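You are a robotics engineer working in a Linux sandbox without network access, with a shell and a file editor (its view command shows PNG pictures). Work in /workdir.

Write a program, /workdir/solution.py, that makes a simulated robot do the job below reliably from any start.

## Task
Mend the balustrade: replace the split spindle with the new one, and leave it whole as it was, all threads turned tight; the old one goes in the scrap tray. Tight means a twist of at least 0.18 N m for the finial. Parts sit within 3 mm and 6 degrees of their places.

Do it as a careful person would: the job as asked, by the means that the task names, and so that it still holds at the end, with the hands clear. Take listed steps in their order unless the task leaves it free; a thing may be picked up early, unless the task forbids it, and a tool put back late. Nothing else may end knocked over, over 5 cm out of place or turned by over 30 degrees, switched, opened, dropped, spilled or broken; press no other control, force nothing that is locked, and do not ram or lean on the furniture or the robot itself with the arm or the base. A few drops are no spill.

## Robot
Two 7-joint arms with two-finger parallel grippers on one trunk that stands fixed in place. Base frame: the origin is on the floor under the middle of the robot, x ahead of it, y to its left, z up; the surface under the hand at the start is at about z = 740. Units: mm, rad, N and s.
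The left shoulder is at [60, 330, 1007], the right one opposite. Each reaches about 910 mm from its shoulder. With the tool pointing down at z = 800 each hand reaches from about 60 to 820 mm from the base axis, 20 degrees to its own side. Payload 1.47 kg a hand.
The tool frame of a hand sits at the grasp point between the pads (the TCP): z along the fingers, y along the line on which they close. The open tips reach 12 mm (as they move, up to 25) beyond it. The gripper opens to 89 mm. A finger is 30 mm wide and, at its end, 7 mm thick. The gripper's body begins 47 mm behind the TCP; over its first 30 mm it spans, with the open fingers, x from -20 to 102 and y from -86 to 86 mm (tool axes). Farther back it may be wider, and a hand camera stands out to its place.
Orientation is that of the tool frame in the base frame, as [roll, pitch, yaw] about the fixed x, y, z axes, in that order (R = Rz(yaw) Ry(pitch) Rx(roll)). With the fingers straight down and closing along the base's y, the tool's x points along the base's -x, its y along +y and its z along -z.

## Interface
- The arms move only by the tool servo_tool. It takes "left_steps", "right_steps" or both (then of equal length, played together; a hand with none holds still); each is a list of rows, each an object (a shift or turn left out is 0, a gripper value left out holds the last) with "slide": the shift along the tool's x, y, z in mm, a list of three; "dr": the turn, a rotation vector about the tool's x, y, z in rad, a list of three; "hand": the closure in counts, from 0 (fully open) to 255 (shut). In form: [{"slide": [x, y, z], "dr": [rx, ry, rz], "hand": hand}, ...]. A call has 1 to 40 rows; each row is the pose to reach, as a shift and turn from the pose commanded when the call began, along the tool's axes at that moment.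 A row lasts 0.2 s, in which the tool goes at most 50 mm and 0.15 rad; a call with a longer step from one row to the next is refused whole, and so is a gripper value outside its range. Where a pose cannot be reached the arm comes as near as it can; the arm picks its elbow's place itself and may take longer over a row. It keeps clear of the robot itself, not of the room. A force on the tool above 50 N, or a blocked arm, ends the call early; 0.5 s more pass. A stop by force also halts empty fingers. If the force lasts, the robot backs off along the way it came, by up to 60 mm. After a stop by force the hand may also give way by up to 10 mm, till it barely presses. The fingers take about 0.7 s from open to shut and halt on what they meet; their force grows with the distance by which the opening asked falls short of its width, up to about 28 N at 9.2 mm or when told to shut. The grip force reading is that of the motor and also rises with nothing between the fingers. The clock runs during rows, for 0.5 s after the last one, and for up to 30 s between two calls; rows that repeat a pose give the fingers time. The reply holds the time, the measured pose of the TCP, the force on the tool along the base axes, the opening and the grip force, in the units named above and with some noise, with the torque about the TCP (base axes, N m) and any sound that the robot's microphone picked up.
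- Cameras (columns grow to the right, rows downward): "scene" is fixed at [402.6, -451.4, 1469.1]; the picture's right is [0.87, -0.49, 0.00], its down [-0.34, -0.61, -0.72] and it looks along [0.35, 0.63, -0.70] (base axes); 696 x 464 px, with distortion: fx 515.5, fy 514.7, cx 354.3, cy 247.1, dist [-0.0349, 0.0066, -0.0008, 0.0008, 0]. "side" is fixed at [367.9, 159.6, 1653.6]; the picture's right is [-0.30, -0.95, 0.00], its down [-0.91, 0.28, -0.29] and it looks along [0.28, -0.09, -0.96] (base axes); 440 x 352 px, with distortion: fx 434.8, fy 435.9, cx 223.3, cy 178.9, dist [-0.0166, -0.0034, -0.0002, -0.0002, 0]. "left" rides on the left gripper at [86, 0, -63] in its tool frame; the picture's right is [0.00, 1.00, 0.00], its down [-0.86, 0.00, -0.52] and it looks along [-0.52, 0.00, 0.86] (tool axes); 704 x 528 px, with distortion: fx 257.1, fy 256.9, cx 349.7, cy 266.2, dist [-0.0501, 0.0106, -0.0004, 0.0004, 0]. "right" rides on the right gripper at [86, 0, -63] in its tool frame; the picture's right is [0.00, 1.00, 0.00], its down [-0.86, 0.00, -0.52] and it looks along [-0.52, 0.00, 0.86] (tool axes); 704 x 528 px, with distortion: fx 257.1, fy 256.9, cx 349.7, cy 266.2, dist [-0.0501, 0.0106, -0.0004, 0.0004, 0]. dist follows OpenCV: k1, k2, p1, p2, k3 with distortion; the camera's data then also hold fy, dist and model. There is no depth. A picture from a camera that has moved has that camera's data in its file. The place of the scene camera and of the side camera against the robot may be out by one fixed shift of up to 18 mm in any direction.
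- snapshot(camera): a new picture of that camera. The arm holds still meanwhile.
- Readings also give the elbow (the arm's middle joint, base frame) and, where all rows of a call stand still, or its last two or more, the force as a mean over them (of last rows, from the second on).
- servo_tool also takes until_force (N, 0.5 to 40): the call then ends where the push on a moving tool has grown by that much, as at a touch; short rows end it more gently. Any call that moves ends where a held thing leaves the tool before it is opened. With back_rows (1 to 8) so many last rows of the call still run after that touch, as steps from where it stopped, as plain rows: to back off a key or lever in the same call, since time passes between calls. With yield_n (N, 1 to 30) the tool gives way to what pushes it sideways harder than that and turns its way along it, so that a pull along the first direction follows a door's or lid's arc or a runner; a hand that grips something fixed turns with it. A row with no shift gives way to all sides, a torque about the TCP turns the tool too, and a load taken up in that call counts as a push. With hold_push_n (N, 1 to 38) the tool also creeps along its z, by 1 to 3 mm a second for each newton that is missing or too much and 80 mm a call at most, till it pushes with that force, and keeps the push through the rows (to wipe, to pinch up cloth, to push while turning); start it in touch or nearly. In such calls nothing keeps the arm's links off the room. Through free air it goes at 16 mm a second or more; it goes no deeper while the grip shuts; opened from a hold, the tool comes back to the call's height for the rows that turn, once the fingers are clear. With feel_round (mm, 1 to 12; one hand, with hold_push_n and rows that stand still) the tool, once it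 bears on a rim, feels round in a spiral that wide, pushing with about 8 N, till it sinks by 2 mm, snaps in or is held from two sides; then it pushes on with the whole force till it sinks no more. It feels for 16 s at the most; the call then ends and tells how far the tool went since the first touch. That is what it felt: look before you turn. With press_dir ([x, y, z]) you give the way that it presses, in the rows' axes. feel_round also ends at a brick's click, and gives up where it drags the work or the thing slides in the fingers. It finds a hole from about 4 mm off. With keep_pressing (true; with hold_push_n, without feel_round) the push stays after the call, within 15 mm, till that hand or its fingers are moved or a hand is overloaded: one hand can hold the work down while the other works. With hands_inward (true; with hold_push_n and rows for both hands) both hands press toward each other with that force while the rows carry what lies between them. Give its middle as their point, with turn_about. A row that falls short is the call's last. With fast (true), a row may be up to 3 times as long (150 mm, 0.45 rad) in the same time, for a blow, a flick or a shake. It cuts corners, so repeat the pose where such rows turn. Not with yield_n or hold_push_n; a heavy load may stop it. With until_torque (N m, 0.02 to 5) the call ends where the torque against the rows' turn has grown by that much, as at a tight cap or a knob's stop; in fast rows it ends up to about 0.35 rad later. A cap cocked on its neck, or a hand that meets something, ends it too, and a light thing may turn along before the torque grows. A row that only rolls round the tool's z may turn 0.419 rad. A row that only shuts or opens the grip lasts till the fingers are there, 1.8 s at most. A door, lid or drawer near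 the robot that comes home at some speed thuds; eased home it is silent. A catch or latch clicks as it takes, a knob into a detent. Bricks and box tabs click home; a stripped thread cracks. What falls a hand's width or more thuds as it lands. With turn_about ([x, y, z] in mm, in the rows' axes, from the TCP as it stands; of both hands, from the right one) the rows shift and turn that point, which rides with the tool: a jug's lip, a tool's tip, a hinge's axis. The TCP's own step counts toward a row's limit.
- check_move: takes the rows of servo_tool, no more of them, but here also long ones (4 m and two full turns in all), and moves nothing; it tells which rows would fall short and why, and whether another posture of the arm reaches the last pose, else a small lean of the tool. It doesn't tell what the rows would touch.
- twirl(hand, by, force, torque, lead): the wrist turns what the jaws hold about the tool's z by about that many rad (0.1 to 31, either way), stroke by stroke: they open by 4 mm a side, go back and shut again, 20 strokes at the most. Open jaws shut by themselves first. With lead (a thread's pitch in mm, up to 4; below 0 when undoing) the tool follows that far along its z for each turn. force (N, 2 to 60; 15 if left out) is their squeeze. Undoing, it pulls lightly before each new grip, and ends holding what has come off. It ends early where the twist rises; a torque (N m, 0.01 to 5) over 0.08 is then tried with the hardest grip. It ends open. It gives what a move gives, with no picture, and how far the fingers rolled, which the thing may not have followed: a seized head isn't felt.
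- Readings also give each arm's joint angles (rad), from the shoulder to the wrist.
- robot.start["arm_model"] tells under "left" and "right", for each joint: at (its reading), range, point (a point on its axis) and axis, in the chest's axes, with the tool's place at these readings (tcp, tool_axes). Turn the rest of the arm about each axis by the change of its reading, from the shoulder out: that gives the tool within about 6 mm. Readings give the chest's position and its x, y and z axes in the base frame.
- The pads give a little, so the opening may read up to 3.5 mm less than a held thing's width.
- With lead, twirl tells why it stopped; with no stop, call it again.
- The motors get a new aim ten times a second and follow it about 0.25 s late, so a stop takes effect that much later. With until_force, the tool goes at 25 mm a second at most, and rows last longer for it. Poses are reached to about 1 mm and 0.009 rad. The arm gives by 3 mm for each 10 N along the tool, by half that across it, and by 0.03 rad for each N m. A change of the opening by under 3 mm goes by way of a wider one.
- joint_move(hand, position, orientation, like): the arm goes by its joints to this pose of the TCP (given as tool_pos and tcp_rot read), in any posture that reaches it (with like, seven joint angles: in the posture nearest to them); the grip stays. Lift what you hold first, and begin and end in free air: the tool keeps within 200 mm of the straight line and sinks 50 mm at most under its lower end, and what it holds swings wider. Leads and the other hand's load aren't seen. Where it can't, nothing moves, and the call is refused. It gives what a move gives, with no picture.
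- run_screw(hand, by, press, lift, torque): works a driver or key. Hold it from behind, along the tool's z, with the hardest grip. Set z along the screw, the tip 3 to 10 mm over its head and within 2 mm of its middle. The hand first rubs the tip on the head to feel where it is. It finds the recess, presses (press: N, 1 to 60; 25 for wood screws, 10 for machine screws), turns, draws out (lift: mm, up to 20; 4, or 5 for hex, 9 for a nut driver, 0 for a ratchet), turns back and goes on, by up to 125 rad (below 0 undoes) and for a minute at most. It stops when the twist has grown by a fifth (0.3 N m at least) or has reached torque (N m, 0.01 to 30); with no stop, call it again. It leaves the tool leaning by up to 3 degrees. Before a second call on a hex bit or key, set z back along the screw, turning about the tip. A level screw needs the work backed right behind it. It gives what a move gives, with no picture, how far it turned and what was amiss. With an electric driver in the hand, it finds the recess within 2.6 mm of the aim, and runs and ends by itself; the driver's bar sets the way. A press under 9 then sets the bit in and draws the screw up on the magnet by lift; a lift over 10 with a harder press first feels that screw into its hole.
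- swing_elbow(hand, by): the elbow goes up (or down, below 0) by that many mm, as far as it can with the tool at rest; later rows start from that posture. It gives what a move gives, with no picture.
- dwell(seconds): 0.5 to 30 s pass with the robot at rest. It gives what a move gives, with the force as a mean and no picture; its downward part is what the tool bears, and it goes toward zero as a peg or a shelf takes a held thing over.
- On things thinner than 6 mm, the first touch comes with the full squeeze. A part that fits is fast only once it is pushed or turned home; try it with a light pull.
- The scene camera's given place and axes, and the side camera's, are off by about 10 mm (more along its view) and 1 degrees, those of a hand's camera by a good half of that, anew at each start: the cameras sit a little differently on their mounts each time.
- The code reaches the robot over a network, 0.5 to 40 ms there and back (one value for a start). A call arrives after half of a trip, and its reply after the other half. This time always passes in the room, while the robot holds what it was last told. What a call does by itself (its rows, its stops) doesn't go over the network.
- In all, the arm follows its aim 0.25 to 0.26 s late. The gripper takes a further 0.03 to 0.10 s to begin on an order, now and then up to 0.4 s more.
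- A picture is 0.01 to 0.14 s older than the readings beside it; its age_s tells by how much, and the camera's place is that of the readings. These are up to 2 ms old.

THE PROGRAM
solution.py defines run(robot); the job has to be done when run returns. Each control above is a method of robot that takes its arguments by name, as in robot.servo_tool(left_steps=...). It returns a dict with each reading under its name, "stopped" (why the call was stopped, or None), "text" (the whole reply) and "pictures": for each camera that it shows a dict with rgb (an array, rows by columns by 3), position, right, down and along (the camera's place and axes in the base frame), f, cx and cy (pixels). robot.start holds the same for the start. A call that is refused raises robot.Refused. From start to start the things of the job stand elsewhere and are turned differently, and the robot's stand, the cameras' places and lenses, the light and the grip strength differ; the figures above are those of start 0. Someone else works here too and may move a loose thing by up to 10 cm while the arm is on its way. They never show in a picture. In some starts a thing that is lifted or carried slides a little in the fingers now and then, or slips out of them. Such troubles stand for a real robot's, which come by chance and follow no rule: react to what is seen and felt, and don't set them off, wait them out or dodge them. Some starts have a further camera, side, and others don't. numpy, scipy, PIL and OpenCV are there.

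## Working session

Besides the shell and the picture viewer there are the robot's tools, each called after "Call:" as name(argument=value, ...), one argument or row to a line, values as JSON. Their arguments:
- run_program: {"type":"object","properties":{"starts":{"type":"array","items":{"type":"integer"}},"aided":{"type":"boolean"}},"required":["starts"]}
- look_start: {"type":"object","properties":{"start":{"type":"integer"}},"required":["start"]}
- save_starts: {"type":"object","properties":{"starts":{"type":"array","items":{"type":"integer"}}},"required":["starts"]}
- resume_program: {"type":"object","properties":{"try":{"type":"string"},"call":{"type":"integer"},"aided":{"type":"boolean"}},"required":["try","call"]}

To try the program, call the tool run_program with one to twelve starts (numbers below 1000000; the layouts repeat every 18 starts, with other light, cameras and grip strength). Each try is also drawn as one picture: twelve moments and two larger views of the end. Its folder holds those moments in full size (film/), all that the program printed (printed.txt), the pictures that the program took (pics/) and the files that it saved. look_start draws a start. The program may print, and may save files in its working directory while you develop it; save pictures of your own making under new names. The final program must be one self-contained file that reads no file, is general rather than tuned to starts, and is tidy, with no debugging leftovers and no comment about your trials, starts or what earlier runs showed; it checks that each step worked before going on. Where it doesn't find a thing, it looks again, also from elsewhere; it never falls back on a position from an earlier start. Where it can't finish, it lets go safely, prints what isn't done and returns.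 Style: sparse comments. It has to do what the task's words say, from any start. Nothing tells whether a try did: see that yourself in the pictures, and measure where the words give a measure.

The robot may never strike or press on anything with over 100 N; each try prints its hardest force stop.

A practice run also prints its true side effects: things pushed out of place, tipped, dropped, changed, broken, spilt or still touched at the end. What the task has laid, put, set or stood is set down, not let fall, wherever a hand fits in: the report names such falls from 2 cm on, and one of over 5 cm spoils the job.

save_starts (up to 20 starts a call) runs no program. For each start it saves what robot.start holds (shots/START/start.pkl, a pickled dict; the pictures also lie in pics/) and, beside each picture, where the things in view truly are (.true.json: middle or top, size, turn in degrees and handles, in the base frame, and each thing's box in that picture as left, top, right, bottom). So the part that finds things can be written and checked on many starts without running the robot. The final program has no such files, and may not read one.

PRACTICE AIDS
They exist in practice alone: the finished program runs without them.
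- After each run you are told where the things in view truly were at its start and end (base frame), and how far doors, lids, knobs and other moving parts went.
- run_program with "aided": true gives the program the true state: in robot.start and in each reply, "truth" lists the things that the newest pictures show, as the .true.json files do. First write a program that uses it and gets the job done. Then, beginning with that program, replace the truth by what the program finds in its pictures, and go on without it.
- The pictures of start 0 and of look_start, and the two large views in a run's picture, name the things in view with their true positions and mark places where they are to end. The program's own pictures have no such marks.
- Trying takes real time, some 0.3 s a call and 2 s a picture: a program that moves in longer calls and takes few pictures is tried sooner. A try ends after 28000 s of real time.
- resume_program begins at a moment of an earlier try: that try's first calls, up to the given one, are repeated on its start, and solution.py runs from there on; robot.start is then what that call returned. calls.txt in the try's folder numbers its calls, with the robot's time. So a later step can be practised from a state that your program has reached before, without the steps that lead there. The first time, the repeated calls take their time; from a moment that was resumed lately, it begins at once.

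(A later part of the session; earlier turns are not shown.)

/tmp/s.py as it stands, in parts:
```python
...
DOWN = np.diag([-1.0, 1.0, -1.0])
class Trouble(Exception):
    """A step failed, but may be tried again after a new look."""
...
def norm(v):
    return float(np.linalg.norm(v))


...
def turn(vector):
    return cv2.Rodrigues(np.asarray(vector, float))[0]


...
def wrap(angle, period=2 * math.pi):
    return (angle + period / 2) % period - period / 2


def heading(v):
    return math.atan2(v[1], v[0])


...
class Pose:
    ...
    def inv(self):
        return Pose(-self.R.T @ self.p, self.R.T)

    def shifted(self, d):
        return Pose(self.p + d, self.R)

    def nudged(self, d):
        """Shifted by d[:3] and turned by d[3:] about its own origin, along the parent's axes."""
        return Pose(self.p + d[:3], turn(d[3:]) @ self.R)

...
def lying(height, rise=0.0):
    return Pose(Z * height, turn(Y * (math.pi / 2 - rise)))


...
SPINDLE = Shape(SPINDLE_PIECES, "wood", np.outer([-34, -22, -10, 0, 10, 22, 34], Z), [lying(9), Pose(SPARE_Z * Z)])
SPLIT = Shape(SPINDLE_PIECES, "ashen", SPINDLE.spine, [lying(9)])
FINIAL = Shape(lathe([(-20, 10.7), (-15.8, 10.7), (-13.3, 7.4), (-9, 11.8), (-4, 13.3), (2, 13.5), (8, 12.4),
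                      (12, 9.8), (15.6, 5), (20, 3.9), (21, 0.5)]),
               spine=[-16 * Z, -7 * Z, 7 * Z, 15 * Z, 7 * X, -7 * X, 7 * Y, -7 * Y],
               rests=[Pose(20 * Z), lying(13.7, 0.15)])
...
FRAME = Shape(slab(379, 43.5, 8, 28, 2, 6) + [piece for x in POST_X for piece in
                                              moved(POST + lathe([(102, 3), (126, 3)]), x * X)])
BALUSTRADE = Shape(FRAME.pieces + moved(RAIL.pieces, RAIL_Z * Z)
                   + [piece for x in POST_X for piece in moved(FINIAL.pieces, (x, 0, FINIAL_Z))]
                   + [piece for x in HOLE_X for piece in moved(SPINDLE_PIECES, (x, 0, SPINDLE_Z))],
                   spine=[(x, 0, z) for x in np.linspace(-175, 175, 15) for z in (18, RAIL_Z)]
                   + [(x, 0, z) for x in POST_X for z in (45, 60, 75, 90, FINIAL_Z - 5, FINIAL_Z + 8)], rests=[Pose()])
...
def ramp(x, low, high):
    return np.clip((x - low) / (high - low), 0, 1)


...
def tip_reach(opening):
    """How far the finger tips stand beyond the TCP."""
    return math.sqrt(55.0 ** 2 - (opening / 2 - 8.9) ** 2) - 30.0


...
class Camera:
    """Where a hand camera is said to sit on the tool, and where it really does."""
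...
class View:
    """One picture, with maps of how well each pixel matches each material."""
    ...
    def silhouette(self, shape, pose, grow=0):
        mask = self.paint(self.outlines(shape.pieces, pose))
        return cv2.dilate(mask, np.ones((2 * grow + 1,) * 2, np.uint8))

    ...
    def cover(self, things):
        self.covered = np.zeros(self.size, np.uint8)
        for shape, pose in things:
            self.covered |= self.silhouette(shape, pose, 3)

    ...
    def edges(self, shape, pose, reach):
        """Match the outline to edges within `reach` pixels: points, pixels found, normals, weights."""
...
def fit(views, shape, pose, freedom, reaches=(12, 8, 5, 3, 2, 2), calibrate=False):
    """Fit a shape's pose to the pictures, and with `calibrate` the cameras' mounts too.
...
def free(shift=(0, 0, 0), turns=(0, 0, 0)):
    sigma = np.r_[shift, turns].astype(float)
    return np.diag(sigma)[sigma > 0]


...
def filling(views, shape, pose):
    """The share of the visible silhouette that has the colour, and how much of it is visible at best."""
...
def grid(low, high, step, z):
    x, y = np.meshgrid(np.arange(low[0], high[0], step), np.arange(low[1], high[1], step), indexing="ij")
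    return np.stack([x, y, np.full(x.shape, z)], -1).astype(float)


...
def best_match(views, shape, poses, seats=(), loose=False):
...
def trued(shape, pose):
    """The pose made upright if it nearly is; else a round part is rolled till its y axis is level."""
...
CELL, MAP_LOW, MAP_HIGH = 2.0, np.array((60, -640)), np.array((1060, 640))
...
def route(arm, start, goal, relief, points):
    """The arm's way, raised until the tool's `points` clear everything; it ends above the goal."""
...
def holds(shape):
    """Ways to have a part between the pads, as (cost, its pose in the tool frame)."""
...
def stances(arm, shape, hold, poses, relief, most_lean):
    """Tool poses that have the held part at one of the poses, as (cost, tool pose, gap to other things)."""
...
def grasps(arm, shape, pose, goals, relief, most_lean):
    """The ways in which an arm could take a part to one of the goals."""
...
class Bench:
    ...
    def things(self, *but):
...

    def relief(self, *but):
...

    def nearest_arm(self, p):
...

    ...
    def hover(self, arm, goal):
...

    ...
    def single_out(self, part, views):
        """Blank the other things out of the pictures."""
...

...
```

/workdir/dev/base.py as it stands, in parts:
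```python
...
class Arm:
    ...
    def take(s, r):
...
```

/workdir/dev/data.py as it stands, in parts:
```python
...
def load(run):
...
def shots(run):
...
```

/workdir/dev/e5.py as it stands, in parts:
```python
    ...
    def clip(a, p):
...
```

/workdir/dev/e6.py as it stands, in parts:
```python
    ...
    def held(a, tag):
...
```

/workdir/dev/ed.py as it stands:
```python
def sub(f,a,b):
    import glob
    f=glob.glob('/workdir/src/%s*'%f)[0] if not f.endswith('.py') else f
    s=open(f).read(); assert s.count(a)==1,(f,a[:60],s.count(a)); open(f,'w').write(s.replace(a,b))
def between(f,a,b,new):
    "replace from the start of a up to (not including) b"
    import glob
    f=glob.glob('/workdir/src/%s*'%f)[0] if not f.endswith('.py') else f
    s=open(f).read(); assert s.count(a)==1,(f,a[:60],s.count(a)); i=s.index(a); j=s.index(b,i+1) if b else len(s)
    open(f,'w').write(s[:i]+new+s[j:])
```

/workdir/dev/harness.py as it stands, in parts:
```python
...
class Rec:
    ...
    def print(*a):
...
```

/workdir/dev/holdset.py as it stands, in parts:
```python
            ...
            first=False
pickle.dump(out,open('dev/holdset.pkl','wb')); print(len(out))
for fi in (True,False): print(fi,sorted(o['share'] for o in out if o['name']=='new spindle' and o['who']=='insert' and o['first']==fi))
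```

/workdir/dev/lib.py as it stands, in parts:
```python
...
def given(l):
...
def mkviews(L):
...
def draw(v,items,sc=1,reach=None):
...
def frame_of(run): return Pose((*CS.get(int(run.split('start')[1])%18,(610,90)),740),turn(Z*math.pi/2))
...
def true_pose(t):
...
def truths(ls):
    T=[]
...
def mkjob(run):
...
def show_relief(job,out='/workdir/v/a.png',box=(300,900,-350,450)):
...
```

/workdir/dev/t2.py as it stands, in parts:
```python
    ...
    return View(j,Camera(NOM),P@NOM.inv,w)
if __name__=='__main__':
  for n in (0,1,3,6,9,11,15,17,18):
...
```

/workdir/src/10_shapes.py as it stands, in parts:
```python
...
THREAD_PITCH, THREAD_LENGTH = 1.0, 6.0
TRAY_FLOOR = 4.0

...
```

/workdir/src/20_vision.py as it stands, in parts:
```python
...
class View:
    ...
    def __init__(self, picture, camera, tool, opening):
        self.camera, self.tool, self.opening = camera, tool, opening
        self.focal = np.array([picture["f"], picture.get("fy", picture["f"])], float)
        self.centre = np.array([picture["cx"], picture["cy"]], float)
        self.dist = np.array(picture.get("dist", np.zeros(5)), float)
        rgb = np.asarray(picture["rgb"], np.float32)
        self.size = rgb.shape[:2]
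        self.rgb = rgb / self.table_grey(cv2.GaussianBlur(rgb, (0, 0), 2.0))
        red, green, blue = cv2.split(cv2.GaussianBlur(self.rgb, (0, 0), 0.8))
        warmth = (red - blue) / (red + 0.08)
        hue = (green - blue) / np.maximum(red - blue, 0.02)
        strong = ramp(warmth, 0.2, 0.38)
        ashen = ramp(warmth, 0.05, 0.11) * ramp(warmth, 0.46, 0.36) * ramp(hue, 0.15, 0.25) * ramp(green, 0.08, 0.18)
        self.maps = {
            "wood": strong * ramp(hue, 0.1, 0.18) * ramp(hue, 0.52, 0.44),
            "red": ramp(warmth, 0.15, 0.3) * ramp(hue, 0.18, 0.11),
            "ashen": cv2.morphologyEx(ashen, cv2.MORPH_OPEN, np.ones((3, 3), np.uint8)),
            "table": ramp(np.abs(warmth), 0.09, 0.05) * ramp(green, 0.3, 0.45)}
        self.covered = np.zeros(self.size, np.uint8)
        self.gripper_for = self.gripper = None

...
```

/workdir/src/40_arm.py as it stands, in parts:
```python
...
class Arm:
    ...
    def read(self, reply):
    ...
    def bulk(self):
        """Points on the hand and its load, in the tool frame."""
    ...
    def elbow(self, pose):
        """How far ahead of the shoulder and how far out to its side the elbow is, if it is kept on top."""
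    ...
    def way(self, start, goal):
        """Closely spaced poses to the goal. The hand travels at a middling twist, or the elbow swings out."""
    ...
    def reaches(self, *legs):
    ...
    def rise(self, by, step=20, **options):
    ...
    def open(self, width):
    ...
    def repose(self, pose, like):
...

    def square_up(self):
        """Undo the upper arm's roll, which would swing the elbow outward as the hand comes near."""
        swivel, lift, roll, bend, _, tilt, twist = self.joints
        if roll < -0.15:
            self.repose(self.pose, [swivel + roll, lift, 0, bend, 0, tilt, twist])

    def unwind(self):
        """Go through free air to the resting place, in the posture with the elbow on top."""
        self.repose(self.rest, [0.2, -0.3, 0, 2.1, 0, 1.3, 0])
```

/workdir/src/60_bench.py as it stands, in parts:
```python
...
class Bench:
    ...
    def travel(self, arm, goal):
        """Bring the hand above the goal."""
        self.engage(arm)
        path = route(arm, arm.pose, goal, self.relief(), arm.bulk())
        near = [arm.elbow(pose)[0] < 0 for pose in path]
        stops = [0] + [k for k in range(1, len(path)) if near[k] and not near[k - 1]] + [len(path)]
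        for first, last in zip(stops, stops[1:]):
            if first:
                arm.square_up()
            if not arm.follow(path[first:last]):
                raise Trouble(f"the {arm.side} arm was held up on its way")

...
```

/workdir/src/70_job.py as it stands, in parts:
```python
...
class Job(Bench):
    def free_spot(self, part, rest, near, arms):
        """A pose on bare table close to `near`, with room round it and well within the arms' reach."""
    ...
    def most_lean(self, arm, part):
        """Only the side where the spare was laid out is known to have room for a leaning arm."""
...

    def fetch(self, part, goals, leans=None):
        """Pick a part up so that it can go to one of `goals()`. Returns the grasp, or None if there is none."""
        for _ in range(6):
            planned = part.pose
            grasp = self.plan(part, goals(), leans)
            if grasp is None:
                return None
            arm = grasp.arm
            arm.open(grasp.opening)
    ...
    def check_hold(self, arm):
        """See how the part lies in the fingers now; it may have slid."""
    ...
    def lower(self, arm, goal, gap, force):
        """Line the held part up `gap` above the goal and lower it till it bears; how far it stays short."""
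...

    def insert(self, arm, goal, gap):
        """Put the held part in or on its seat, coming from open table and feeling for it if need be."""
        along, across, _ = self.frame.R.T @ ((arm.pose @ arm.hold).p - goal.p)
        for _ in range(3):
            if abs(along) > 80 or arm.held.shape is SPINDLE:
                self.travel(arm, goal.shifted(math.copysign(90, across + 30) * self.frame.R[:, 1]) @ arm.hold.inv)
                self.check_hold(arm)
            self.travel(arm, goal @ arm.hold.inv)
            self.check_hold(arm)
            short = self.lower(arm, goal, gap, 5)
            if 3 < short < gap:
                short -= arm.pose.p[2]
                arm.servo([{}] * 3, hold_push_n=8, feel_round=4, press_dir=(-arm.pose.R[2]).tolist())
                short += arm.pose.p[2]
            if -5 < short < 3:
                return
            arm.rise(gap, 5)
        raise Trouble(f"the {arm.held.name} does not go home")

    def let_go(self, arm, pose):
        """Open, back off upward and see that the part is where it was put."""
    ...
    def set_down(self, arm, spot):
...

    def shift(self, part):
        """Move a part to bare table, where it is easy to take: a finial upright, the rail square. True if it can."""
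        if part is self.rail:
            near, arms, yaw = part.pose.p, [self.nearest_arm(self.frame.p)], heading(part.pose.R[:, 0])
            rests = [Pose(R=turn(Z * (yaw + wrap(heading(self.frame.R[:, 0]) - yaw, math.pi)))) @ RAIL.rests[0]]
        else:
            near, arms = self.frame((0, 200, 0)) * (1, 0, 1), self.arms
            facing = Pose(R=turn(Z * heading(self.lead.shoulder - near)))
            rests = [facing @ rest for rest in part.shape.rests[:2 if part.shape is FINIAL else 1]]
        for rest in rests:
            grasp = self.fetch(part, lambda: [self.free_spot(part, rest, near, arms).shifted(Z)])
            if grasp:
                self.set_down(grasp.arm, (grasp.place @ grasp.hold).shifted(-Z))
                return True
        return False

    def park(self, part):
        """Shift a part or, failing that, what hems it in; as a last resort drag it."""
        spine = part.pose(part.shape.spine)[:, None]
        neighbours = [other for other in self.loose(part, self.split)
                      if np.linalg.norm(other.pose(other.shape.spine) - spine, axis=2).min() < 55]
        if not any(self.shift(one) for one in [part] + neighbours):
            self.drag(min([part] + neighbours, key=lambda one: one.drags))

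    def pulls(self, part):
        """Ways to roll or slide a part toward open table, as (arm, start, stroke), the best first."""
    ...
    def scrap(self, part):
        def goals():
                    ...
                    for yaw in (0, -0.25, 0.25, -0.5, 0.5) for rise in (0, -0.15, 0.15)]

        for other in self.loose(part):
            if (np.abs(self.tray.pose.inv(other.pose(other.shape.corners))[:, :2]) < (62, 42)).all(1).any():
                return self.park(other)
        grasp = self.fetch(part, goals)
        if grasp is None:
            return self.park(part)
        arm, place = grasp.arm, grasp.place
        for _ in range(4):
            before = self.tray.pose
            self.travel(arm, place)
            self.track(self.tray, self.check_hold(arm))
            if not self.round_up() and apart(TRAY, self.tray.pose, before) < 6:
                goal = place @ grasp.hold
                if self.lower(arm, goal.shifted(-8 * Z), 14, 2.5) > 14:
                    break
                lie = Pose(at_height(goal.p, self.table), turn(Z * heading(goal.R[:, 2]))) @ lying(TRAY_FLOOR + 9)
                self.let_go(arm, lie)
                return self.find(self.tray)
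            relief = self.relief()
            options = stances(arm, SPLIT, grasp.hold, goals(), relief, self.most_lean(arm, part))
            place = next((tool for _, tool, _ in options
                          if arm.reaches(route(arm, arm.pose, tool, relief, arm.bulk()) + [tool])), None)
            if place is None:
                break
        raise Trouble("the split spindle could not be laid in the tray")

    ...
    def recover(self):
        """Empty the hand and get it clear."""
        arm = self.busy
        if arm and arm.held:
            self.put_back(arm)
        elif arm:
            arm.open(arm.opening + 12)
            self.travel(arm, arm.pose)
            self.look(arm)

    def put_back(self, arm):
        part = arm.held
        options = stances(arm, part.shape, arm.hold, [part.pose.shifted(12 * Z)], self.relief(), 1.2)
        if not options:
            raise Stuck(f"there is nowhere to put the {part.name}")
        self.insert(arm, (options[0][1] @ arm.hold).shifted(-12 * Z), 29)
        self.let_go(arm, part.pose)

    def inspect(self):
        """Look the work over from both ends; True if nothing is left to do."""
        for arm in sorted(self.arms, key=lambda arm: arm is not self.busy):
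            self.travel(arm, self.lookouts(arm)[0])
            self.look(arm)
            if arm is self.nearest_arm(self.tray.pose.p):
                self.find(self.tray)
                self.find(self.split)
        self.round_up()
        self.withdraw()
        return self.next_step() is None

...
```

```bash
cd /workdir; cat > dev/h1.py <<'EOF'
import sys,pickle; sys.path.insert(0,'dev')
from lib import *
H=pickle.load(open('dev/holdset.pkl','rb'))
def view_of(o):
    s=o['shot']; c=Camera(given(s)); c.mount=Pose(*o['mount']); return View(s['pic'],c,Pose(s['p'],s['R']),s['w'])
if __name__=='__main__':
    sel=[o for o in H if o['name']=='new spindle' and o['who']=='insert' and o['first'] and o['run']>'021']
    ims=[]
    for o in sel:
        print(o['run'],o['shot']['i'],o['share'],o['p'],o['ax'],o['err'])
        if abs(o['ax'][2])>95 and len(ims)<12:
            v=view_of(o); im=draw(v,[(SPINDLE,v.tool@Pose(o['p'],DOWN))],2)[520:800,600:800].copy(); cv2.putText(im,'%s %d'%(o['run'][9:],o['share']),(2,14),0,0.5,(255,255,0)); ims.append(im)
    while len(ims)%6: ims.append(ims[0]*0)
    cv2.imwrite('v/a.png',np.vstack([np.hstack(ims[k:k+6]) for k in range(0,len(ims),6)])[...,::-1])
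EOF
python3 dev/h1.py
```

```text
021_start72 228 38 [ 0.  0. 22.] [   0.    0. -100.] [-1.  -0.5  1.1]
021_start72 295 57 [-8.9 -0.1 20.1] [-71.   0. -71.] [-0.3 -0.   1. ]
021_start72 366 68 [-9.5 -0.1 20.9] [-71.   0. -70.] [-0.3  0.2  0.6]
021_start73 252 60 [ 0.2 -0.2 21.7] [   0.    1. -100.] [0.8 0.1 1.5]
021_start76 227 69 [ 0.2 -0.1 22.2] [  -1.    0. -100.] [ 0.  -0.4  0.6]
021_start81 222 27 [ 0.  0. 22.] [   0.    0. -100.] [-0.8 -0.4  1.8]
021_start81 258 38 [ 0.  0. 22.] [   0.    0. -100.] [ 0.2 -0.2 -0.5]
021_start84 217 44 [ 0.  0. 22.] [   0.    0. -100.] [-0.1  0.7  1.1]
021_start87 358 42 [ 0.  0. 22.] [   0.    0. -100.] [-0.1  0.8  2.6]
023_start100 208 64 [ 0.1  0.  13.5] [ 62.   0. -78.] [-0.1  0.3  1.2]
023_start102 228 20 [ 0.  0. 22.] [   0.    0. -100.] [ 1.6  4.  23.5]
023_start102 377 86 [ 9.4 -0.2 21. ] [ 78.   0. -63.] [0.4 0.5 1.7]
023_start112 209 62 [-1.1  0.  23. ] [   0.    0. -100.] [-1.1  1.  -0.5]
023_start113 230 66 [ 0.3  0.1 21.7] [  -1.   -1. -100.] [-0.6  0.1  0.9]
023_start114 211 57 [ 0.3  0.  21.8] [   0.    0. -100.] [0.2 1.1 1.6]
023_start115 238 54 [ 0.   0.2 21.9] [   0.   -1. -100.] [0.  0.7 0.7]
023_start116 236 61 [-0.4 -0.3 22.8] [   1.    1. -100.] [-0.2  1.1 -0.7]
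023_start117 203 55 [-0.2  0.1 22.4] [   0.    0. -100.] [0.2 1.1 0.7]
```

View /workdir/v/a.png

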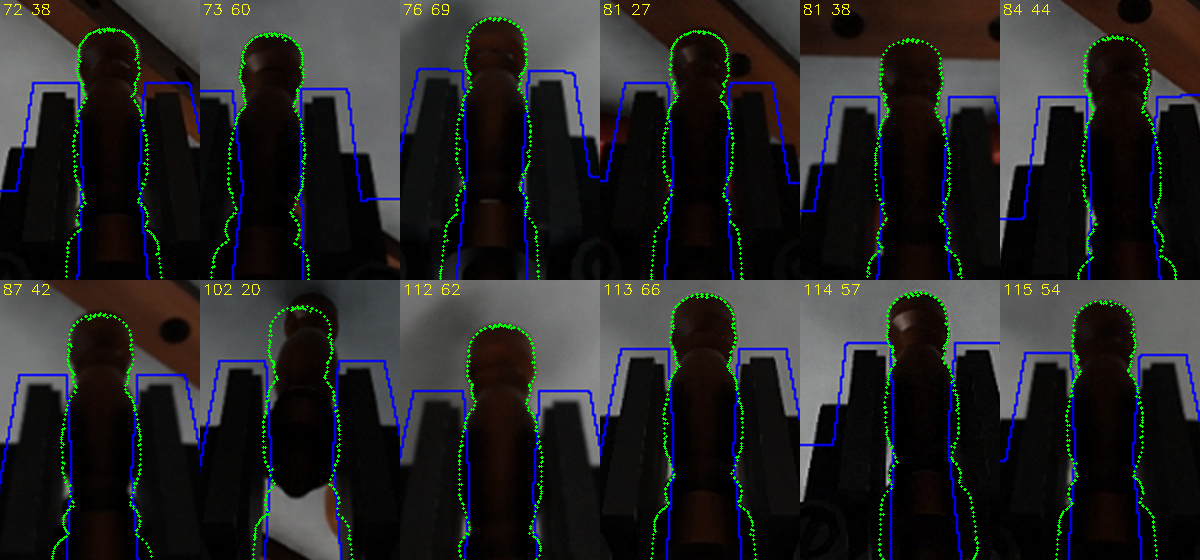

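```bash
cd /workdir; cat > dev/h2.py <<'EOF'
import sys,pickle,time; sys.path.insert(0,'dev')
from h1 import *
def search(view,shape,hold):
    tool=view.tool; axes=tool.R.T
    freedom = np.vstack([free((2, 0.3, 2), (0.01, 0.05, 0.01)) @ np.kron(np.eye(2), axes), free((0, 0, 5))])
    res=[]
    pads=Pose(tip_reach(view.opening)*Z-10*Z)
    for slide,pivot in [(0,0),(11,0)]+[(22,p) for p in (0,-0.3,0.3,-0.6,0.6,-0.95,0.95,-1.3,1.3)]:
        guess=tool@pads@Pose(R=turn(Y*pivot))@pads.inv@hold.shifted(-slide*tool.R[2])
        pose,share=fit([view],shape,guess,freedom,(20,12,8,5,3,2,2))
        n=len(view.edges(shape,pose,2)[0])
        res.append((share,n,*filling([view],shape,pose),slide,pivot,pose))
    return res
for o in H:
    if not(o['name']=='new spindle' and o['who']=='insert' and o['run']>'021' and abs(o['ax'][2])>95 and o['share']<=58): continue
    v=view_of(o); hold=Pose((0,0,22),DOWN); true=v.tool(o['p'])-o['err']
    v.cover([(FRAME,frame_of(o['run']))]+[(SH[t['name']],true_pose(t)) for t in truths([o['shot']]) if norm(t['centre']-true)>5])
    r=search(v,SPINDLE,hold); b=max(r,key=lambda x:x[0]*x[1]/(x[1]+10))
    f=lambda x:'sh %.2f n %3d fill %.2f vis %.2f (%2d %4.1f) err %4.1f'%(*x[:6],norm(x[6].p-true))
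    print(o['run'][9:],o['shot']['i'],'x%.0f off %2.0f tilt %2d'%(v.tool.p[0],norm(v.tool(hold.p)-true),o['tilt']),'|',f(r[0]),'|',f(b))
EOF
python3 dev/h2.py; cat runs/022_start102/pics/493_left.json | cut -c1-600; ls runs/022_start102/pics | tail -3
```

```text
72 228 x520 off  2 tilt  0 | sh 0.35 n  79 fill 0.47 vis 0.61 ( 0  0.0) err  2.9 | sh 0.35 n  79 fill 0.47 vis 0.61 ( 0  0.0) err  2.9
73 254 x660 off  1 tilt  0 | sh 0.36 n 119 fill 0.37 vis 0.54 ( 0  0.0) err  1.7 | sh 0.37 n 106 fill 0.50 vis 0.69 (22 -0.3) err 26.9
76 229 x610 off  2 tilt  0 | sh 0.40 n  77 fill 0.47 vis 0.60 ( 0  0.0) err  1.1 | sh 0.41 n  88 fill 0.54 vis 0.67 (22 -0.3) err 23.6
81 222 x521 off  2 tilt  1 | sh 0.25 n  90 fill 0.22 vis 0.58 ( 0  0.0) err  1.2 | sh 0.32 n  68 fill 0.30 vis 0.58 (22 -0.3) err 19.9
81 258 x519 off  1 tilt  1 | sh 0.37 n 146 fill 0.45 vis 0.82 ( 0  0.0) err  1.3 | sh 0.37 n 146 fill 0.45 vis 0.82 ( 0  0.0) err  1.3
81 260 x610 off  1 tilt  1 | sh 0.44 n 132 fill 0.49 vis 0.58 ( 0  0.0) err  1.3 | sh 0.44 n 132 fill 0.49 vis 0.58 ( 0  0.0) err  1.3
84 217 x519 off  1 tilt  1 | sh 0.42 n 148 fill 0.39 vis 0.76 ( 0  0.0) err  1.3 | sh 0.42 n 148 fill 0.39 vis 0.76 ( 0  0.0) err  1.3
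84 219 x610 off  2 tilt  1 | sh 0.37 n  99 fill 0.45 vis 0.51 ( 0  0.0) err  0.4 | sh 0.37 n  99 fill 0.45 vis 0.51 ( 0  0.0) err  0.4
87 358 x519 off  3 tilt  1 | sh 0.45 n 151 fill 0.43 vis 0.82 ( 0  0.0) err  0.6 | sh 0.45 n 151 fill 0.43 vis 0.82 ( 0  0.0) err  0.6
87 360 x610 off  3 tilt  0 | sh 0.39 n  92 fill 0.46 vis 0.50 ( 0  0.0) err  0.7 | sh 0.67 n  68 fill 0.81 vis 0.37 (22 -0.6) err 27.3
87 367 x518 off 11 tilt  1 | sh 0.42 n 144 fill 0.39 vis 0.79 ( 0  0.0) err  3.2 | sh 0.42 n 144 fill 0.39 vis 0.79 ( 0  0.0) err  3.2
87 369 x611 off 12 tilt  1 | sh 0.10 n  92 fill 0.30 vis 0.50 ( 0  0.0) err  9.2 | sh 0.66 n  84 fill 0.69 vis 0.11 (22 -0.9) err 24.5
87 377 x520 off  9 tilt  0 | sh 0.42 n 143 fill 0.37 vis 0.79 ( 0  0.0) err  2.8 | sh 0.51 n 164 fill 0.54 vis 0.84 (22 -0.3) err 13.2
102 228 x522 off 24 tilt 11 | sh 0.20 n 145 fill 0.28 vis 0.60 ( 0  0.0) err 22.3 | sh 0.20 n 145 fill 0.28 vis 0.60 ( 0  0.0) err 22.3
102 230 x608 off 24 tilt 20 | sh 0.22 n 115 fill 0.20 vis 0.74 ( 0  0.0) err 23.7 | sh 0.45 n 117 fill 0.43 vis 0.73 (22 -0.3) err  1.4
102 235 x520 off 25 tilt 22 | sh 0.10 n 141 fill 0.22 vis 0.59 ( 0  0.0) err 24.2 | sh 0.41 n 138 fill 0.36 vis 0.89 (22 -0.6) err  5.3
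102 237 x611 off 24 tilt 21 | sh 0.21 n 115 fill 0.19 vis 0.74 ( 0  0.0) err 24.1 | sh 0.43 n 109 fill 0.43 vis 0.70 (22 -0.3) err  2.0
102 241 x520 off 24 tilt 24 | sh 0.15 n 139 fill 0.18 vis 0.60 ( 0  0.0) err 23.2 | sh 0.50 n 135 fill 0.32 vis 0.89 (22 -0.6) err  4.4
102 243 x610 off 24 tilt 24 | sh 0.22 n 114 fill 0.18 vis 0.74 ( 0  0.0) err 24.1 | sh 0.42 n 103 fill 0.41 vis 0.69 (22 -0.3) err  4.3
102 247 x659 off 24 tilt 28 | sh 0.10 n 199 fill 0.10 vis 0.88 ( 0  0.0) err 25.6 | sh 0.35 n 139 fill 0.33 vis 0.90 (22 -0.6) err  5.5
102 249 x569 off 24 tilt 28 | sh 0.08 n 194 fill 0.10 vis 0.88 ( 0  0.0) err 24.9 | sh 0.40 n 138 fill 0.30 vis 0.89 (22 -0.6) err  3.2
102 256 x660 off 29 tilt 77 | sh 0.13 n 174 fill 0.30 vis 0.86 ( 0  0.0) err 31.1 | sh 0.69 n 172 fill 0.49 vis 0.87 (22 -1.3) err  1.1
102 258 x570 off 29 tilt 77 | sh 0.12 n 172 fill 0.29 vis 0.86 ( 0  0.0) err 30.9 | sh 0.73 n 171 fill 0.46 vis 0.87 (22 -1.3) err  1.0
102 271 x659 off 28 tilt 77 | sh 0.13 n 172 fill 0.30 vis 0.86 ( 0  0.0) err 30.3 | sh 0.69 n 173 fill 0.48 vis 0.87 (22 -1.3) err  1.1
102 273 x569 off 29 tilt 77 | sh 0.11 n 178 fill 0.28 vis 0.86 ( 0  0.0) err 31.4 | sh 0.71 n 175 fill 0.46 vis 0.87 (22 -1.3) err  0.9
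102 283 x480 off 28 tilt 77 | sh 0.11 n 173 fill 0.30 vis 0.86 ( 0  0.0) err 30.5 | sh 0.70 n 169 fill 0.48 vis 0.87 (22 -1.3) err  0.8
102 285 x569 off 29 tilt 77 | sh 0.12 n 176 fill 0.27 vis 0.86 ( 0  0.0) err 30.9 | sh 0.69 n 178 fill 0.44 vis 0.87 (22 -1.3) err  0.9
102 290 x480 off 29 tilt 77 | sh 0.12 n 173 fill 0.29 vis 0.86 ( 0  0.0) err 31.1 | sh 0.71 n 176 fill 0.47 vis 0.87 (22 -1.3) err  1.3
102 292 x568 off 28 tilt 77 | sh 0.00 n 169 fill 0.26 vis 0.85 ( 0  0.0) err 28.6 | sh 0.67 n 182 fill 0.45 vis 0.87 (22 -1.3) err  0.5
102 299 x479 off 29 tilt 77 | sh 0.11 n 171 fill 0.29 vis 0.86 ( 0  0.0) err 30.8 | sh 0.69 n 169 fill 0.47 vis 0.87 (22 -1.3) err  0.9
102 301 x570 off 29 tilt 77 | sh 0.11 n 172 fill 0.28 vis 0.86 ( 0  0.0) err 31.3 | sh 0.69 n 180 fill 0.45 vis 0.87 (22 -1.3) err  1.1
102 306 x480 off 29 tilt 77 | sh 0.11 n 175 fill 0.29 vis 0.86 ( 0  0.0) err 30.9 | sh 0.70 n 175 fill 0.46 vis 0.87 (22 -1.3) err  1.1
102 308 x569 off 29 tilt 77 | sh 0.11 n 176 fill 0.28 vis 0.86 ( 0  0.0) err 31.4 | sh 0.69 n 177 fill 0.45 vis 0.87 (22 -1.3) err  1.1
102 314 x478 off 29 tilt 77 | sh 0.13 n 173 fill 0.29 vis 0.86 ( 0  0.0) err 30.4 | sh 0.71 n 175 fill 0.48 vis 0.87 (22 -1.3) err  1.0
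102 316 x571 off 29 tilt 77 | sh 0.10 n 176 fill 0.28 vis 0.86 ( 0  0.0) err 31.0 | sh 0.69 n 181 fill 0.45 vis 0.87 (22 -1.3) err  1.0
112 211 x610 off  0 tilt  0 | sh 0.53 n 108 fill 0.54 vis 0.56 ( 0  0.0) err  1.8 | sh 0.53 n 108 fill 0.54 vis 0.56 ( 0  0.0) err  1.8
113 232 x609 off  1 tilt  0 | sh 0.49 n 113 fill 0.59 vis 0.74 ( 0  0.0) err  0.8 | sh 0.49 n 113 fill 0.59 vis 0.74 ( 0  0.0) err  0.8
114 211 x520 off  2 tilt  1 | sh 0.58 n 157 fill 0.31 vis 0.75 ( 0  0.0) err  1.8 | sh 0.58 n 157 fill 0.31 vis 0.75 ( 0  0.0) err  1.8
114 213 x610 off  1 tilt  0 | sh 0.30 n  84 fill 0.36 vis 0.67 ( 0  0.0) err  1.0 | sh 0.34 n 114 fill 0.43 vis 0.68 (22 -0.3) err 19.0
115 238 x518 off  1 tilt  0 | sh 0.55 n 156 fill 0.41 vis 0.77 ( 0  0.0) err  0.9 | sh 0.55 n 156 fill 0.41 vis 0.77 ( 0  0.0) err  0.9
115 240 x610 off  0 tilt  0 | sh 0.26 n 106 fill 0.38 vis 0.70 ( 0  0.0) err  3.8 | sh 0.28 n  94 fill 0.44 vis 0.69 (22 -0.3) err 24.7
116 238 x610 off  1 tilt  1 | sh 0.35 n 127 fill 0.34 vis 0.75 ( 0  0.0) err  1.6 | sh 0.35 n 127 fill 0.34 vis 0.75 ( 0  0.0) err  1.6
117 203 x521 off  2 tilt  0 | sh 0.56 n 195 fill 0.39 vis 0.76 ( 0  0.0) err  1.3 | sh 0.56 n 195 fill 0.39 vis 0.76 ( 0  0.0) err  1.3
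117 205 x609 off  2 tilt  0 | sh 0.30 n 127 fill 0.37 vis 0.74 ( 0  0.0) err  1.2 | sh 0.37 n  91 fill 0.46 vis 0.70 (22 -0.3) err 23.7
{"position": [372.5, 313.0, 976.6], "right": [0.9969, 0.079, 0.0002], "down": [0.0676, -0.8543, 0.5153], "along": [0.0408, -0.5136, -0.857], "f": 257.1, "cx": 349.7, "cy": 266.2, "fy": 256.9, "dist": [-0.0501, 0.0106, -0.0004, 0.0004, 0], "model": "radial", "age_s": 0.033}
490_left.png
493_left.json
493_left.png
```

```bash
cd /workdir
cat > /tmp/t.py <<'EOF'
import sys,time,json; sys.path.insert(0,'dev')
from lib import *
job,L,mk,vs=mkjob('023_start102')
def ld(n):
    side=n.split('_')[1]; p=json.load(open(f'runs/022_start102/pics/{n}.json')); p['rgb']=cv2.imread(f'runs/022_start102/pics/{n}.png')[...,::-1]
    cam=vs[0 if side=='right' else 1].camera
    R=Rotation.from_matrix(np.c_[p['right'],p['down'],p['along']]).as_matrix()
    return View(p,cam,Pose(p['position'],R)@cam.given.inv,30)
V=[ld(n) for n in ('391_right','393_right','410_right','413_right')]
job.rail.pose=Pose((391,9,746.5),job.frame.R)
job.finials[0].pose=Pose((471,-51,760)); job.finials[1].pose=Pose((479,210,760))
job.split.pose=Pose((761,-84,744),turn(Z*math.radians(28)))@lying(9)
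sp=job.spindles[0]; print(sp.pose.p); sp.known=False
job.single_out(sp,V)
m=best_match(V,SPINDLE,[Pose((656,-24,764),turn(Z*a)@lying(0,-0.4).R) for a in (0.2,0.4,0.6)],(),True); print(m.score,m.pose.p,m.pose.R[:,2])
sp.pose=trued(SPINDLE,m.pose); sp.known=True
import pickle; pickle.dump((sp.pose.p,sp.pose.R),open('/tmp/sp.pkl','wb'))
show_relief(job,'/tmp/r.png'); r=cv2.imread('/tmp/r.png'); r=cv2.resize(r,(704,528),interpolation=cv2.INTER_NEAREST)
cv2.imwrite('v/a.png',np.hstack([draw(V[2],[(SPINDLE,sp.pose)])[...,::-1],r]))
rel=job.relief(sp)
for a in job.arms:
    for c,h in holds(SPINDLE):
        s=stances(a,SPINDLE,h,[sp.pose],rel,1.02)
        if s: print(a.side,h.p,h.R[:,2],len(s))
EOF
python3 /tmp/t.py
```

```text
[610. -20. 805.]
1.1930712198896942 [655.13 -22.11 764.48] [ 0.86  0.25 -0.44]
right [22.3   0.   33.16] [-0.91  0.   -0.41] 1
right [27.25  0.   26.79] [-0.98  0.   -0.22] 1
left [22.3   0.   33.16] [-0.91  0.   -0.41] 1
left [-22.3    0.    33.16] [ 0.91  0.   -0.41] 1
```

View /workdir/v/a.png

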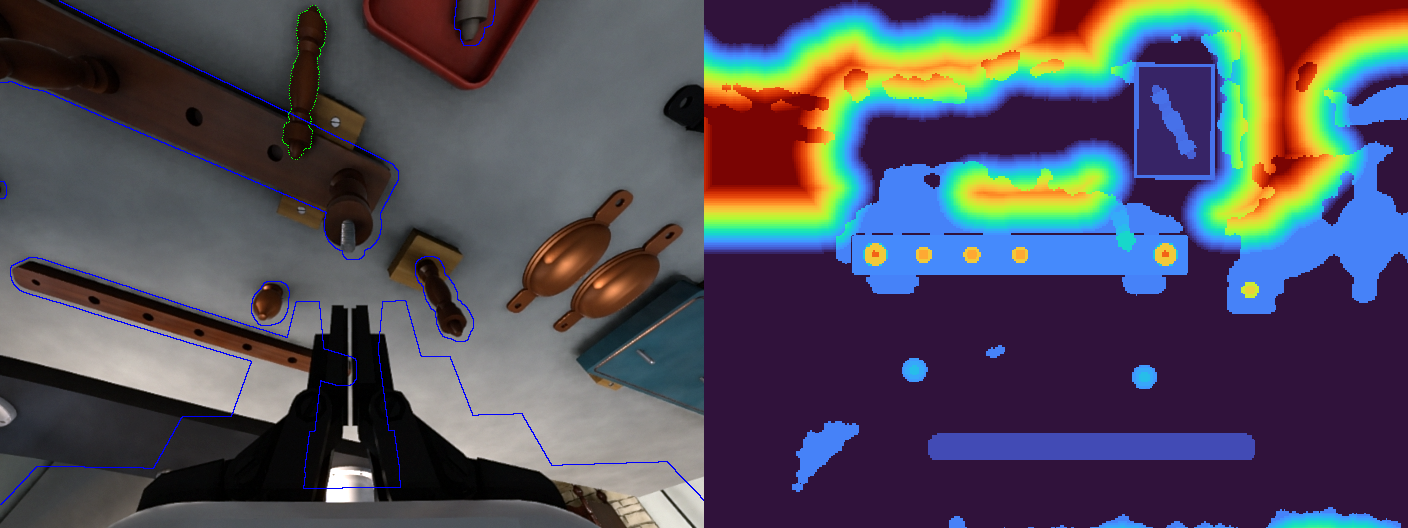

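```bash
cd /workdir; cat > /tmp/t2.py <<'EOF'
import sys,time,json; sys.path.insert(0,'dev')
from lib import *
ims=[]
for run in ('023_start102','023_start117','023_start114','023_start116'):
    job,L,mk,vs=mkjob(run)
    cells=grid(MAP_LOW,MAP_HIGH,CELL,740); bare=shown=0.
    for v in vs:
        v.cover(job.things()); a,s=v.read(v.maps['table'],cells); bare=bare+a*s; shown=shown+s
    r=cv2.applyColorMap((255*ramp(bare/np.maximum(shown,1),0.5,1)).astype(np.uint8),cv2.COLORMAP_TURBO); r[shown==0]=0
    s=cv2.applyColorMap((25*shown).astype(np.uint8),cv2.COLORMAP_TURBO); c=cv2.applyColorMap(np.clip(1.5*job.clutter,0,255).astype(np.uint8),cv2.COLORMAP_TURBO)
    ims.append(np.vstack([x[230:430,200:500][::-1,::-1] for x in (r,s,c)]))
cv2.imwrite('v/a.png',np.hstack(ims))
EOF
python3 /tmp/t2.py
```

```text
(no output)
```

View /workdir/v/a.png

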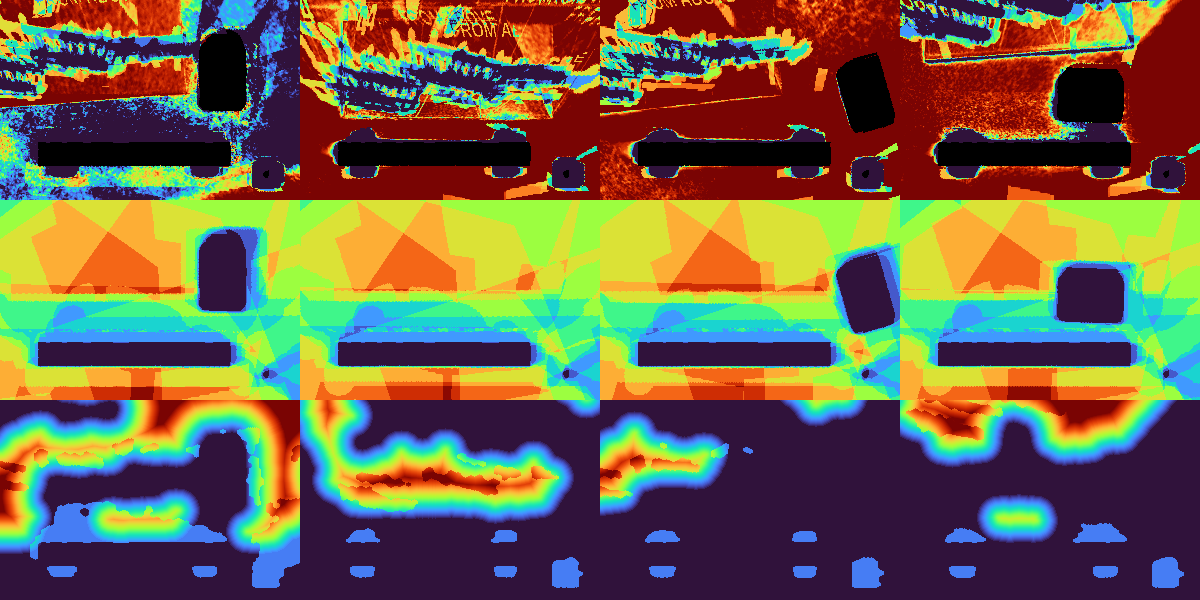

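```bash
cd /workdir; cat > /tmp/t3.py <<'EOF'
import sys,time,json,glob; sys.path.insert(0,'dev')
from lib import *
runs=[f[5:-8] for f in sorted(glob.glob('runs/0[12][0-9]_start*/log.txt')) if f>'runs/018']
seen=set(); rows=[]
for run in runs:
    if run[9:] in seen: continue
    seen.add(run[9:]); L=shots(run)[:10]; cams,mk=mkviews(L); F=frame_of(run); W=[];G=[]
    pts=F(np.array([(x,y,0) for x in np.arange(60,100,3) for y in np.arange(-60,-40,3)]+[(x,y,0) for x in np.arange(215,260,4) for y in np.arange(-40,40,6)]))
    for l in L:
        v=mk(l); v.covered=v.silhouette(BALUSTRADE,F,10); r,g,b=cv2.split(cv2.GaussianBlur(v.rgb,(0,0),0.8))
        w,s=v.read((r-b)/(r+.08),pts); W+=list(w[s]); G+=list(v.read(g,pts)[0][s])
    rows.append((run[9:],*np.percentile(W,[10,50,80]),*np.percentile(G,[15,50])))
rows.sort(key=lambda r:r[2])
for r in rows[:7]+rows[-4:]: print('%4s warmth %.2f %.2f %.2f green %.2f %.2f'%r)
print(sorted(round(float(r[4]),2) for r in rows)[:8])
EOF
python3 /tmp/t3.py
```

```text
  24 warmth -0.12 -0.09 -0.08 green 0.50 0.59
  33 warmth -0.08 -0.07 -0.06 green 0.57 0.66
  65 warmth -0.10 -0.07 -0.02 green 0.46 0.65
 102 warmth -0.09 -0.07 -0.03 green 0.47 0.58
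  46 warmth -0.09 -0.06 -0.05 green 0.53 0.63
  73 warmth -0.08 -0.05 -0.04 green 0.59 0.72
  20 warmth -0.06 -0.03 -0.01 green 0.52 0.62
  72 warmth -0.01 0.00 0.02 green 0.60 0.73
  50 warmth -0.01 0.01 0.02 green 0.59 0.70
  49 warmth -0.01 0.01 0.02 green 0.62 0.74
 116 warmth -0.02 0.01 0.03 green 0.57 0.70
[0.46, 0.47, 0.5, 0.5, 0.5, 0.51, 0.52, 0.52]
```

```bash
cd /workdir; cat > /tmp/e.py <<'EOF'
import sys; sys.path.insert(0, 'dev')
from ed import *
sub('20', '"table": ramp(np.abs(warmth), 0.09, 0.05) * ramp(green, 0.3, 0.45)}', '"table": ramp(warmth, 0.09, 0.05) * ramp(warmth, -0.24, -0.17) * ramp(green, 0.27, 0.4)}')
between('60', '        near = [arm.elbow(pose)[0] < 0 for pose in path]', '        for first, last in zip(stops', '''        near = [math.ceil(arm.twist(pose)) if arm.elbow(pose)[0] < 0 else 0 for pose in path]
        stops = [0] + [k for k in range(1, len(path)) if near[k] not in (0, near[k - 1])] + [len(path)]
''')
between('40', '    def square_up(self):', '    def unwind', '''    def square_up(self):
        """Undo the upper arm's roll, which swings the elbow outward as the hand comes near or turns there."""
        swivel, lift, roll, bend, _, tilt, twist = self.joints
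        if roll < -0.12:
            self.repose(self.pose, [swivel + roll - 0.1, lift, 0.1, bend, 0, tilt, twist])

''')
sub('10', 'TRAY_FLOOR = 4.0', 'TRAY_FLOOR, HOLE_DEPTH = 4.0, 9.0')
sub('70', '''    def insert(self, arm, goal, gap):''', '''    def feel_hold(self, arm, goal):
        """Little of a held spindle shows in a picture, so touch the base beside the hole to feel if it has slid."""
        slid = self.lower(arm, goal.shifted(self.frame.R @ (0, 14, HOLE_DEPTH)), 10, 2.5)
        if not -5 < slid < 15:
            raise Trouble(f"the {arm.held.name} hangs loose in the fingers")
        arm.hold = arm.hold.shifted(-slid * arm.pose.R[2])
        arm.rise(5)

    def insert(self, arm, goal, gap):''')
sub('70', '''            self.check_hold(arm)
            short = self.lower(arm, goal, gap, 5)''', '''            if arm.held.shape is SPINDLE:
                self.feel_hold(arm, goal)
            else:
                self.check_hold(arm)
            short = self.lower(arm, goal, gap, 5)''')
between('70', '    def shift(self, part):', '    def park(self, part):', '''    def lay_by(self, part, rest):
        """A pose on bare table at which a part is easy to take."""
        if part is self.rail:
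            yaw = heading(part.pose.R[:, 0])
            square = Pose(R=turn(Z * (yaw + wrap(heading(self.frame.R[:, 0]) - yaw, math.pi))))
            return self.free_spot(part, square @ rest, part.pose.p, [self.nearest_arm(self.frame.p)])
        near = self.frame((0, 200, 0)) * (1, 0, 1)
        return self.free_spot(part, Pose(R=turn(Z * heading(self.lead.shoulder - near))) @ rest, near, self.arms)

    def shift(self, part):
        """Move a part to bare table, a finial upright if possible. True if there is a way."""
        for rest in part.shape.rests[:2 if part.shape is FINIAL else 1]:
            grasp = self.fetch(part, lambda: [self.lay_by(part, rest).shifted(Z)])
            if grasp:
                self.set_down(grasp.arm, (grasp.place @ grasp.hold).shifted(-Z))
                return True
        return False

''')
between('70', '''            relief = self.relief()
            options = stances(arm, SPLIT''', '            if place is None:', '''            place = self.stance(arm, goals())
''')
sub('70', 'goal = place @ grasp.hold\n', 'goal = place @ hold\n')
sub('70', '        arm, place = grasp.arm, grasp.place\n', '        arm, place, hold = grasp.arm, grasp.place, grasp.hold\n')
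sub('70', '            place = self.stance(arm, goals())\n', '            place, hold = self.stance(arm, goals()), arm.hold\n')
sub('70', '''    def fetch(self, part, goals''', '''    def stance(self, arm, goals):
        """The easiest tool pose within reach that has the held part at one of the goals, if there is one."""
        relief = self.relief()
        options = stances(arm, arm.held.shape, arm.hold, goals, relief, self.most_lean(arm, arm.held))
        return next((tool for _, tool, _ in options[:25]
                     if arm.reaches(route(arm, arm.pose, tool, relief, arm.bulk()) + [tool])), None)

    def fetch(self, part, goals''')
sub('70', '            self.put_back(arm)', '            self.put_down(arm)')
between('70', '    def put_back(self, arm):', '    def inspect(self):', '''    def put_down(self, arm):
        """Lay the held part on bare table, as flat as the hold allows."""
        part = arm.held
        spot = self.lay_by(part, part.shape.rests[0])
        places = (self.stance(arm, [spot.shifted((2 + 40 * tip) * Z) @ Pose(R=turn(-tip * Y))])
                  for tip in (0, 0.3, 0.6, 0.9))
        place = next(filter(None, places), None) or arm.pose.shifted(spot.p - arm.pose(arm.hold.p))
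        arm.rise(45)
        self.hover(arm, place.shifted(45 * Z))
        arm.rise(self.table - arm.pose.p[2], 3, until_force=3)
        self.let_go(arm, spot)

''')
EOF
python3 /tmp/e.py; sed -i "s/('023_start102','023_start117','023_start114','023_start116')/('023_start102','018_start24','018_start33','020_start65')/" /tmp/t2.py; python3 /tmp/t2.py; cp v/a.png v/b.png; python3 /tmp/t.py
```

```text
[610. -20. 805.]
1.1930712198896942 [655.13 -22.11 764.48] [ 0.86  0.25 -0.44]
right [22.3   0.   33.16] [-0.91  0.   -0.41] 1
right [27.25  0.   26.79] [-0.98  0.   -0.22] 1
left [22.3   0.   33.16] [-0.91  0.   -0.41] 1
left [-22.3    0.    33.16] [ 0.91  0.   -0.41] 1
```

View /workdir/v/b.png

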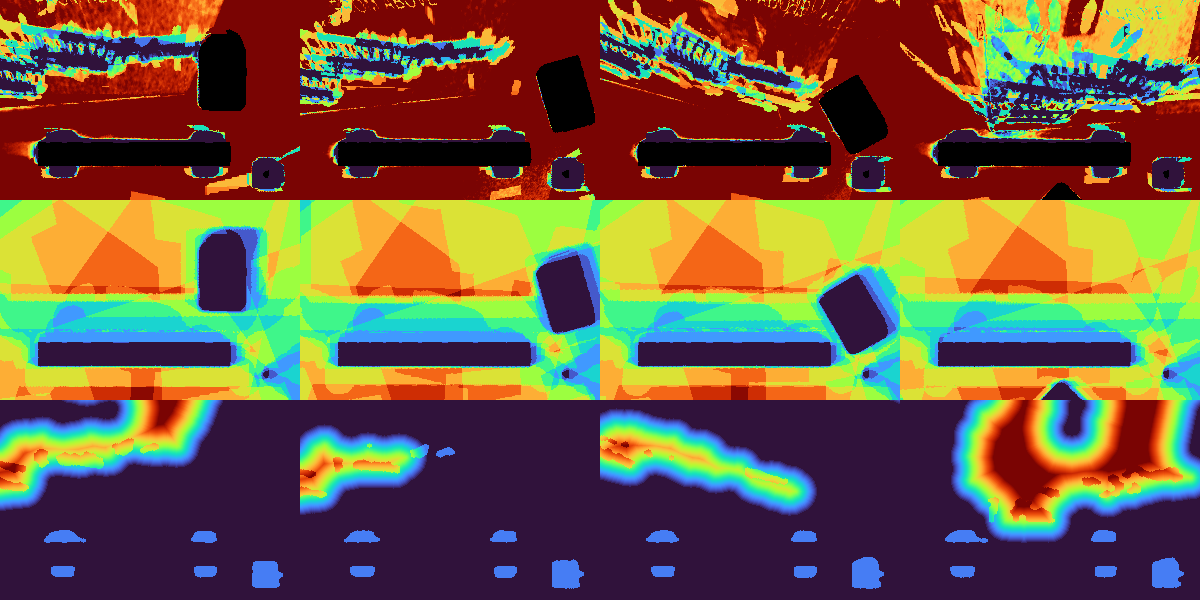

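```bash
cd /workdir; cat > /tmp/t4.py <<'EOF'
import sys,time,json,pickle; sys.path.insert(0,'dev')
from lib import *
job,L,mk,vs=mkjob('023_start102')
job.rail.pose=Pose((391,9,746.5),job.frame.R)
job.finials[0].pose=Pose((471,-51,760)); job.finials[1].pose=Pose((479,210,760))
job.split.pose=Pose((761,-84,744),turn(Z*math.radians(28)))@lying(9)
sp=job.spindles[0]; P=Pose(*pickle.load(open('/tmp/sp.pkl','rb'))); rng=np.random.default_rng(0)
for k in range(7):
    sp.pose=trued(SPINDLE,P.nudged(rng.normal(0,1,6)*(1.5,1.5,1.5,.03,.03,.03)*(k>0)))
    goal=job.lay_by(sp,SPINDLE.rests[0]).shifted(Z)
    g=[x for a in job.arms for x in grasps(a,SPINDLE,sp.pose,[goal],job.relief(sp),job.most_lean(a,sp))]
    p=next(job.pulls(sp),None)
    print(sp.pose.p,goal.p,len(g),p and (p[0].side,p[1].p,p[2]))
a=job.arms[0]; a.held=sp; sp.known=False; a.reaches=lambda *x:True; a.opening=17
for hold in (Pose((0,0,22),DOWN),holds(SPINDLE)[1][1],holds(SPINDLE)[2][1]):
    a.hold=hold; spot=job.lay_by(sp,SPINDLE.rests[0])
    for tip in (0,.3,.6,.9):
        g=spot.shifted((2+40*tip)*Z)@Pose(R=turn(-tip*Y)); s=job.stance(a,[g])
        if s: print(tip,g.R[:,2],g(SPINDLE.corners)[:,2].min(),s.p,s.R[:,2]); break
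EOF
python3 /tmp/t4.py
```

```text
[655.13 -22.11 764.48] [500.  50. 750.] 2 ('right', array([685.55, -22.53, 801.07]), array([42.74, 65.39,  0.  ]))
[657.08 -20.69 763.43] [500.  50. 750.] 2 ('right', array([687.74, -21.57, 799.91]), array([43.37, 64.15,  0.  ]))
[651.64 -22.44 762.61] [500.  50. 750.] 3 ('right', array([682.35, -23.39, 799.07]), array([43.49, 63.97,  0.  ]))
[655.74 -20.54 764.29] [500.  50. 750.] 3 ('right', array([684.17, -21.07, 800.47]), array([55.93, 72.79,  0.  ]))
[656.48 -21.97 763.37] [500.  50. 750.] 3 ('right', array([687.04, -22.58, 799.88]), array([43.09, 64.88,  0.  ]))
[653.61 -22.42 764.24] [500.  50. 750.] 3 ('right', array([683.87, -22.35, 800.85]), array([42.3, 66.7,  0. ]))
[654.14 -22.3  765.66] [500.  50. 750.] 3 ('right', array([684.67, -20.98, 801.59]), array([43.  , 70.03,  0.  ]))
0.6 [-0.6  -0.57  0.56] 746.8452750731785 [486.79  37.54 787.42] [ 0.6   0.57 -0.56]
0.3 [-0.69 -0.66  0.3 ] 743.6587912492251 [494.08  44.41 774.39] [ 0.42  0.4  -0.81]
```

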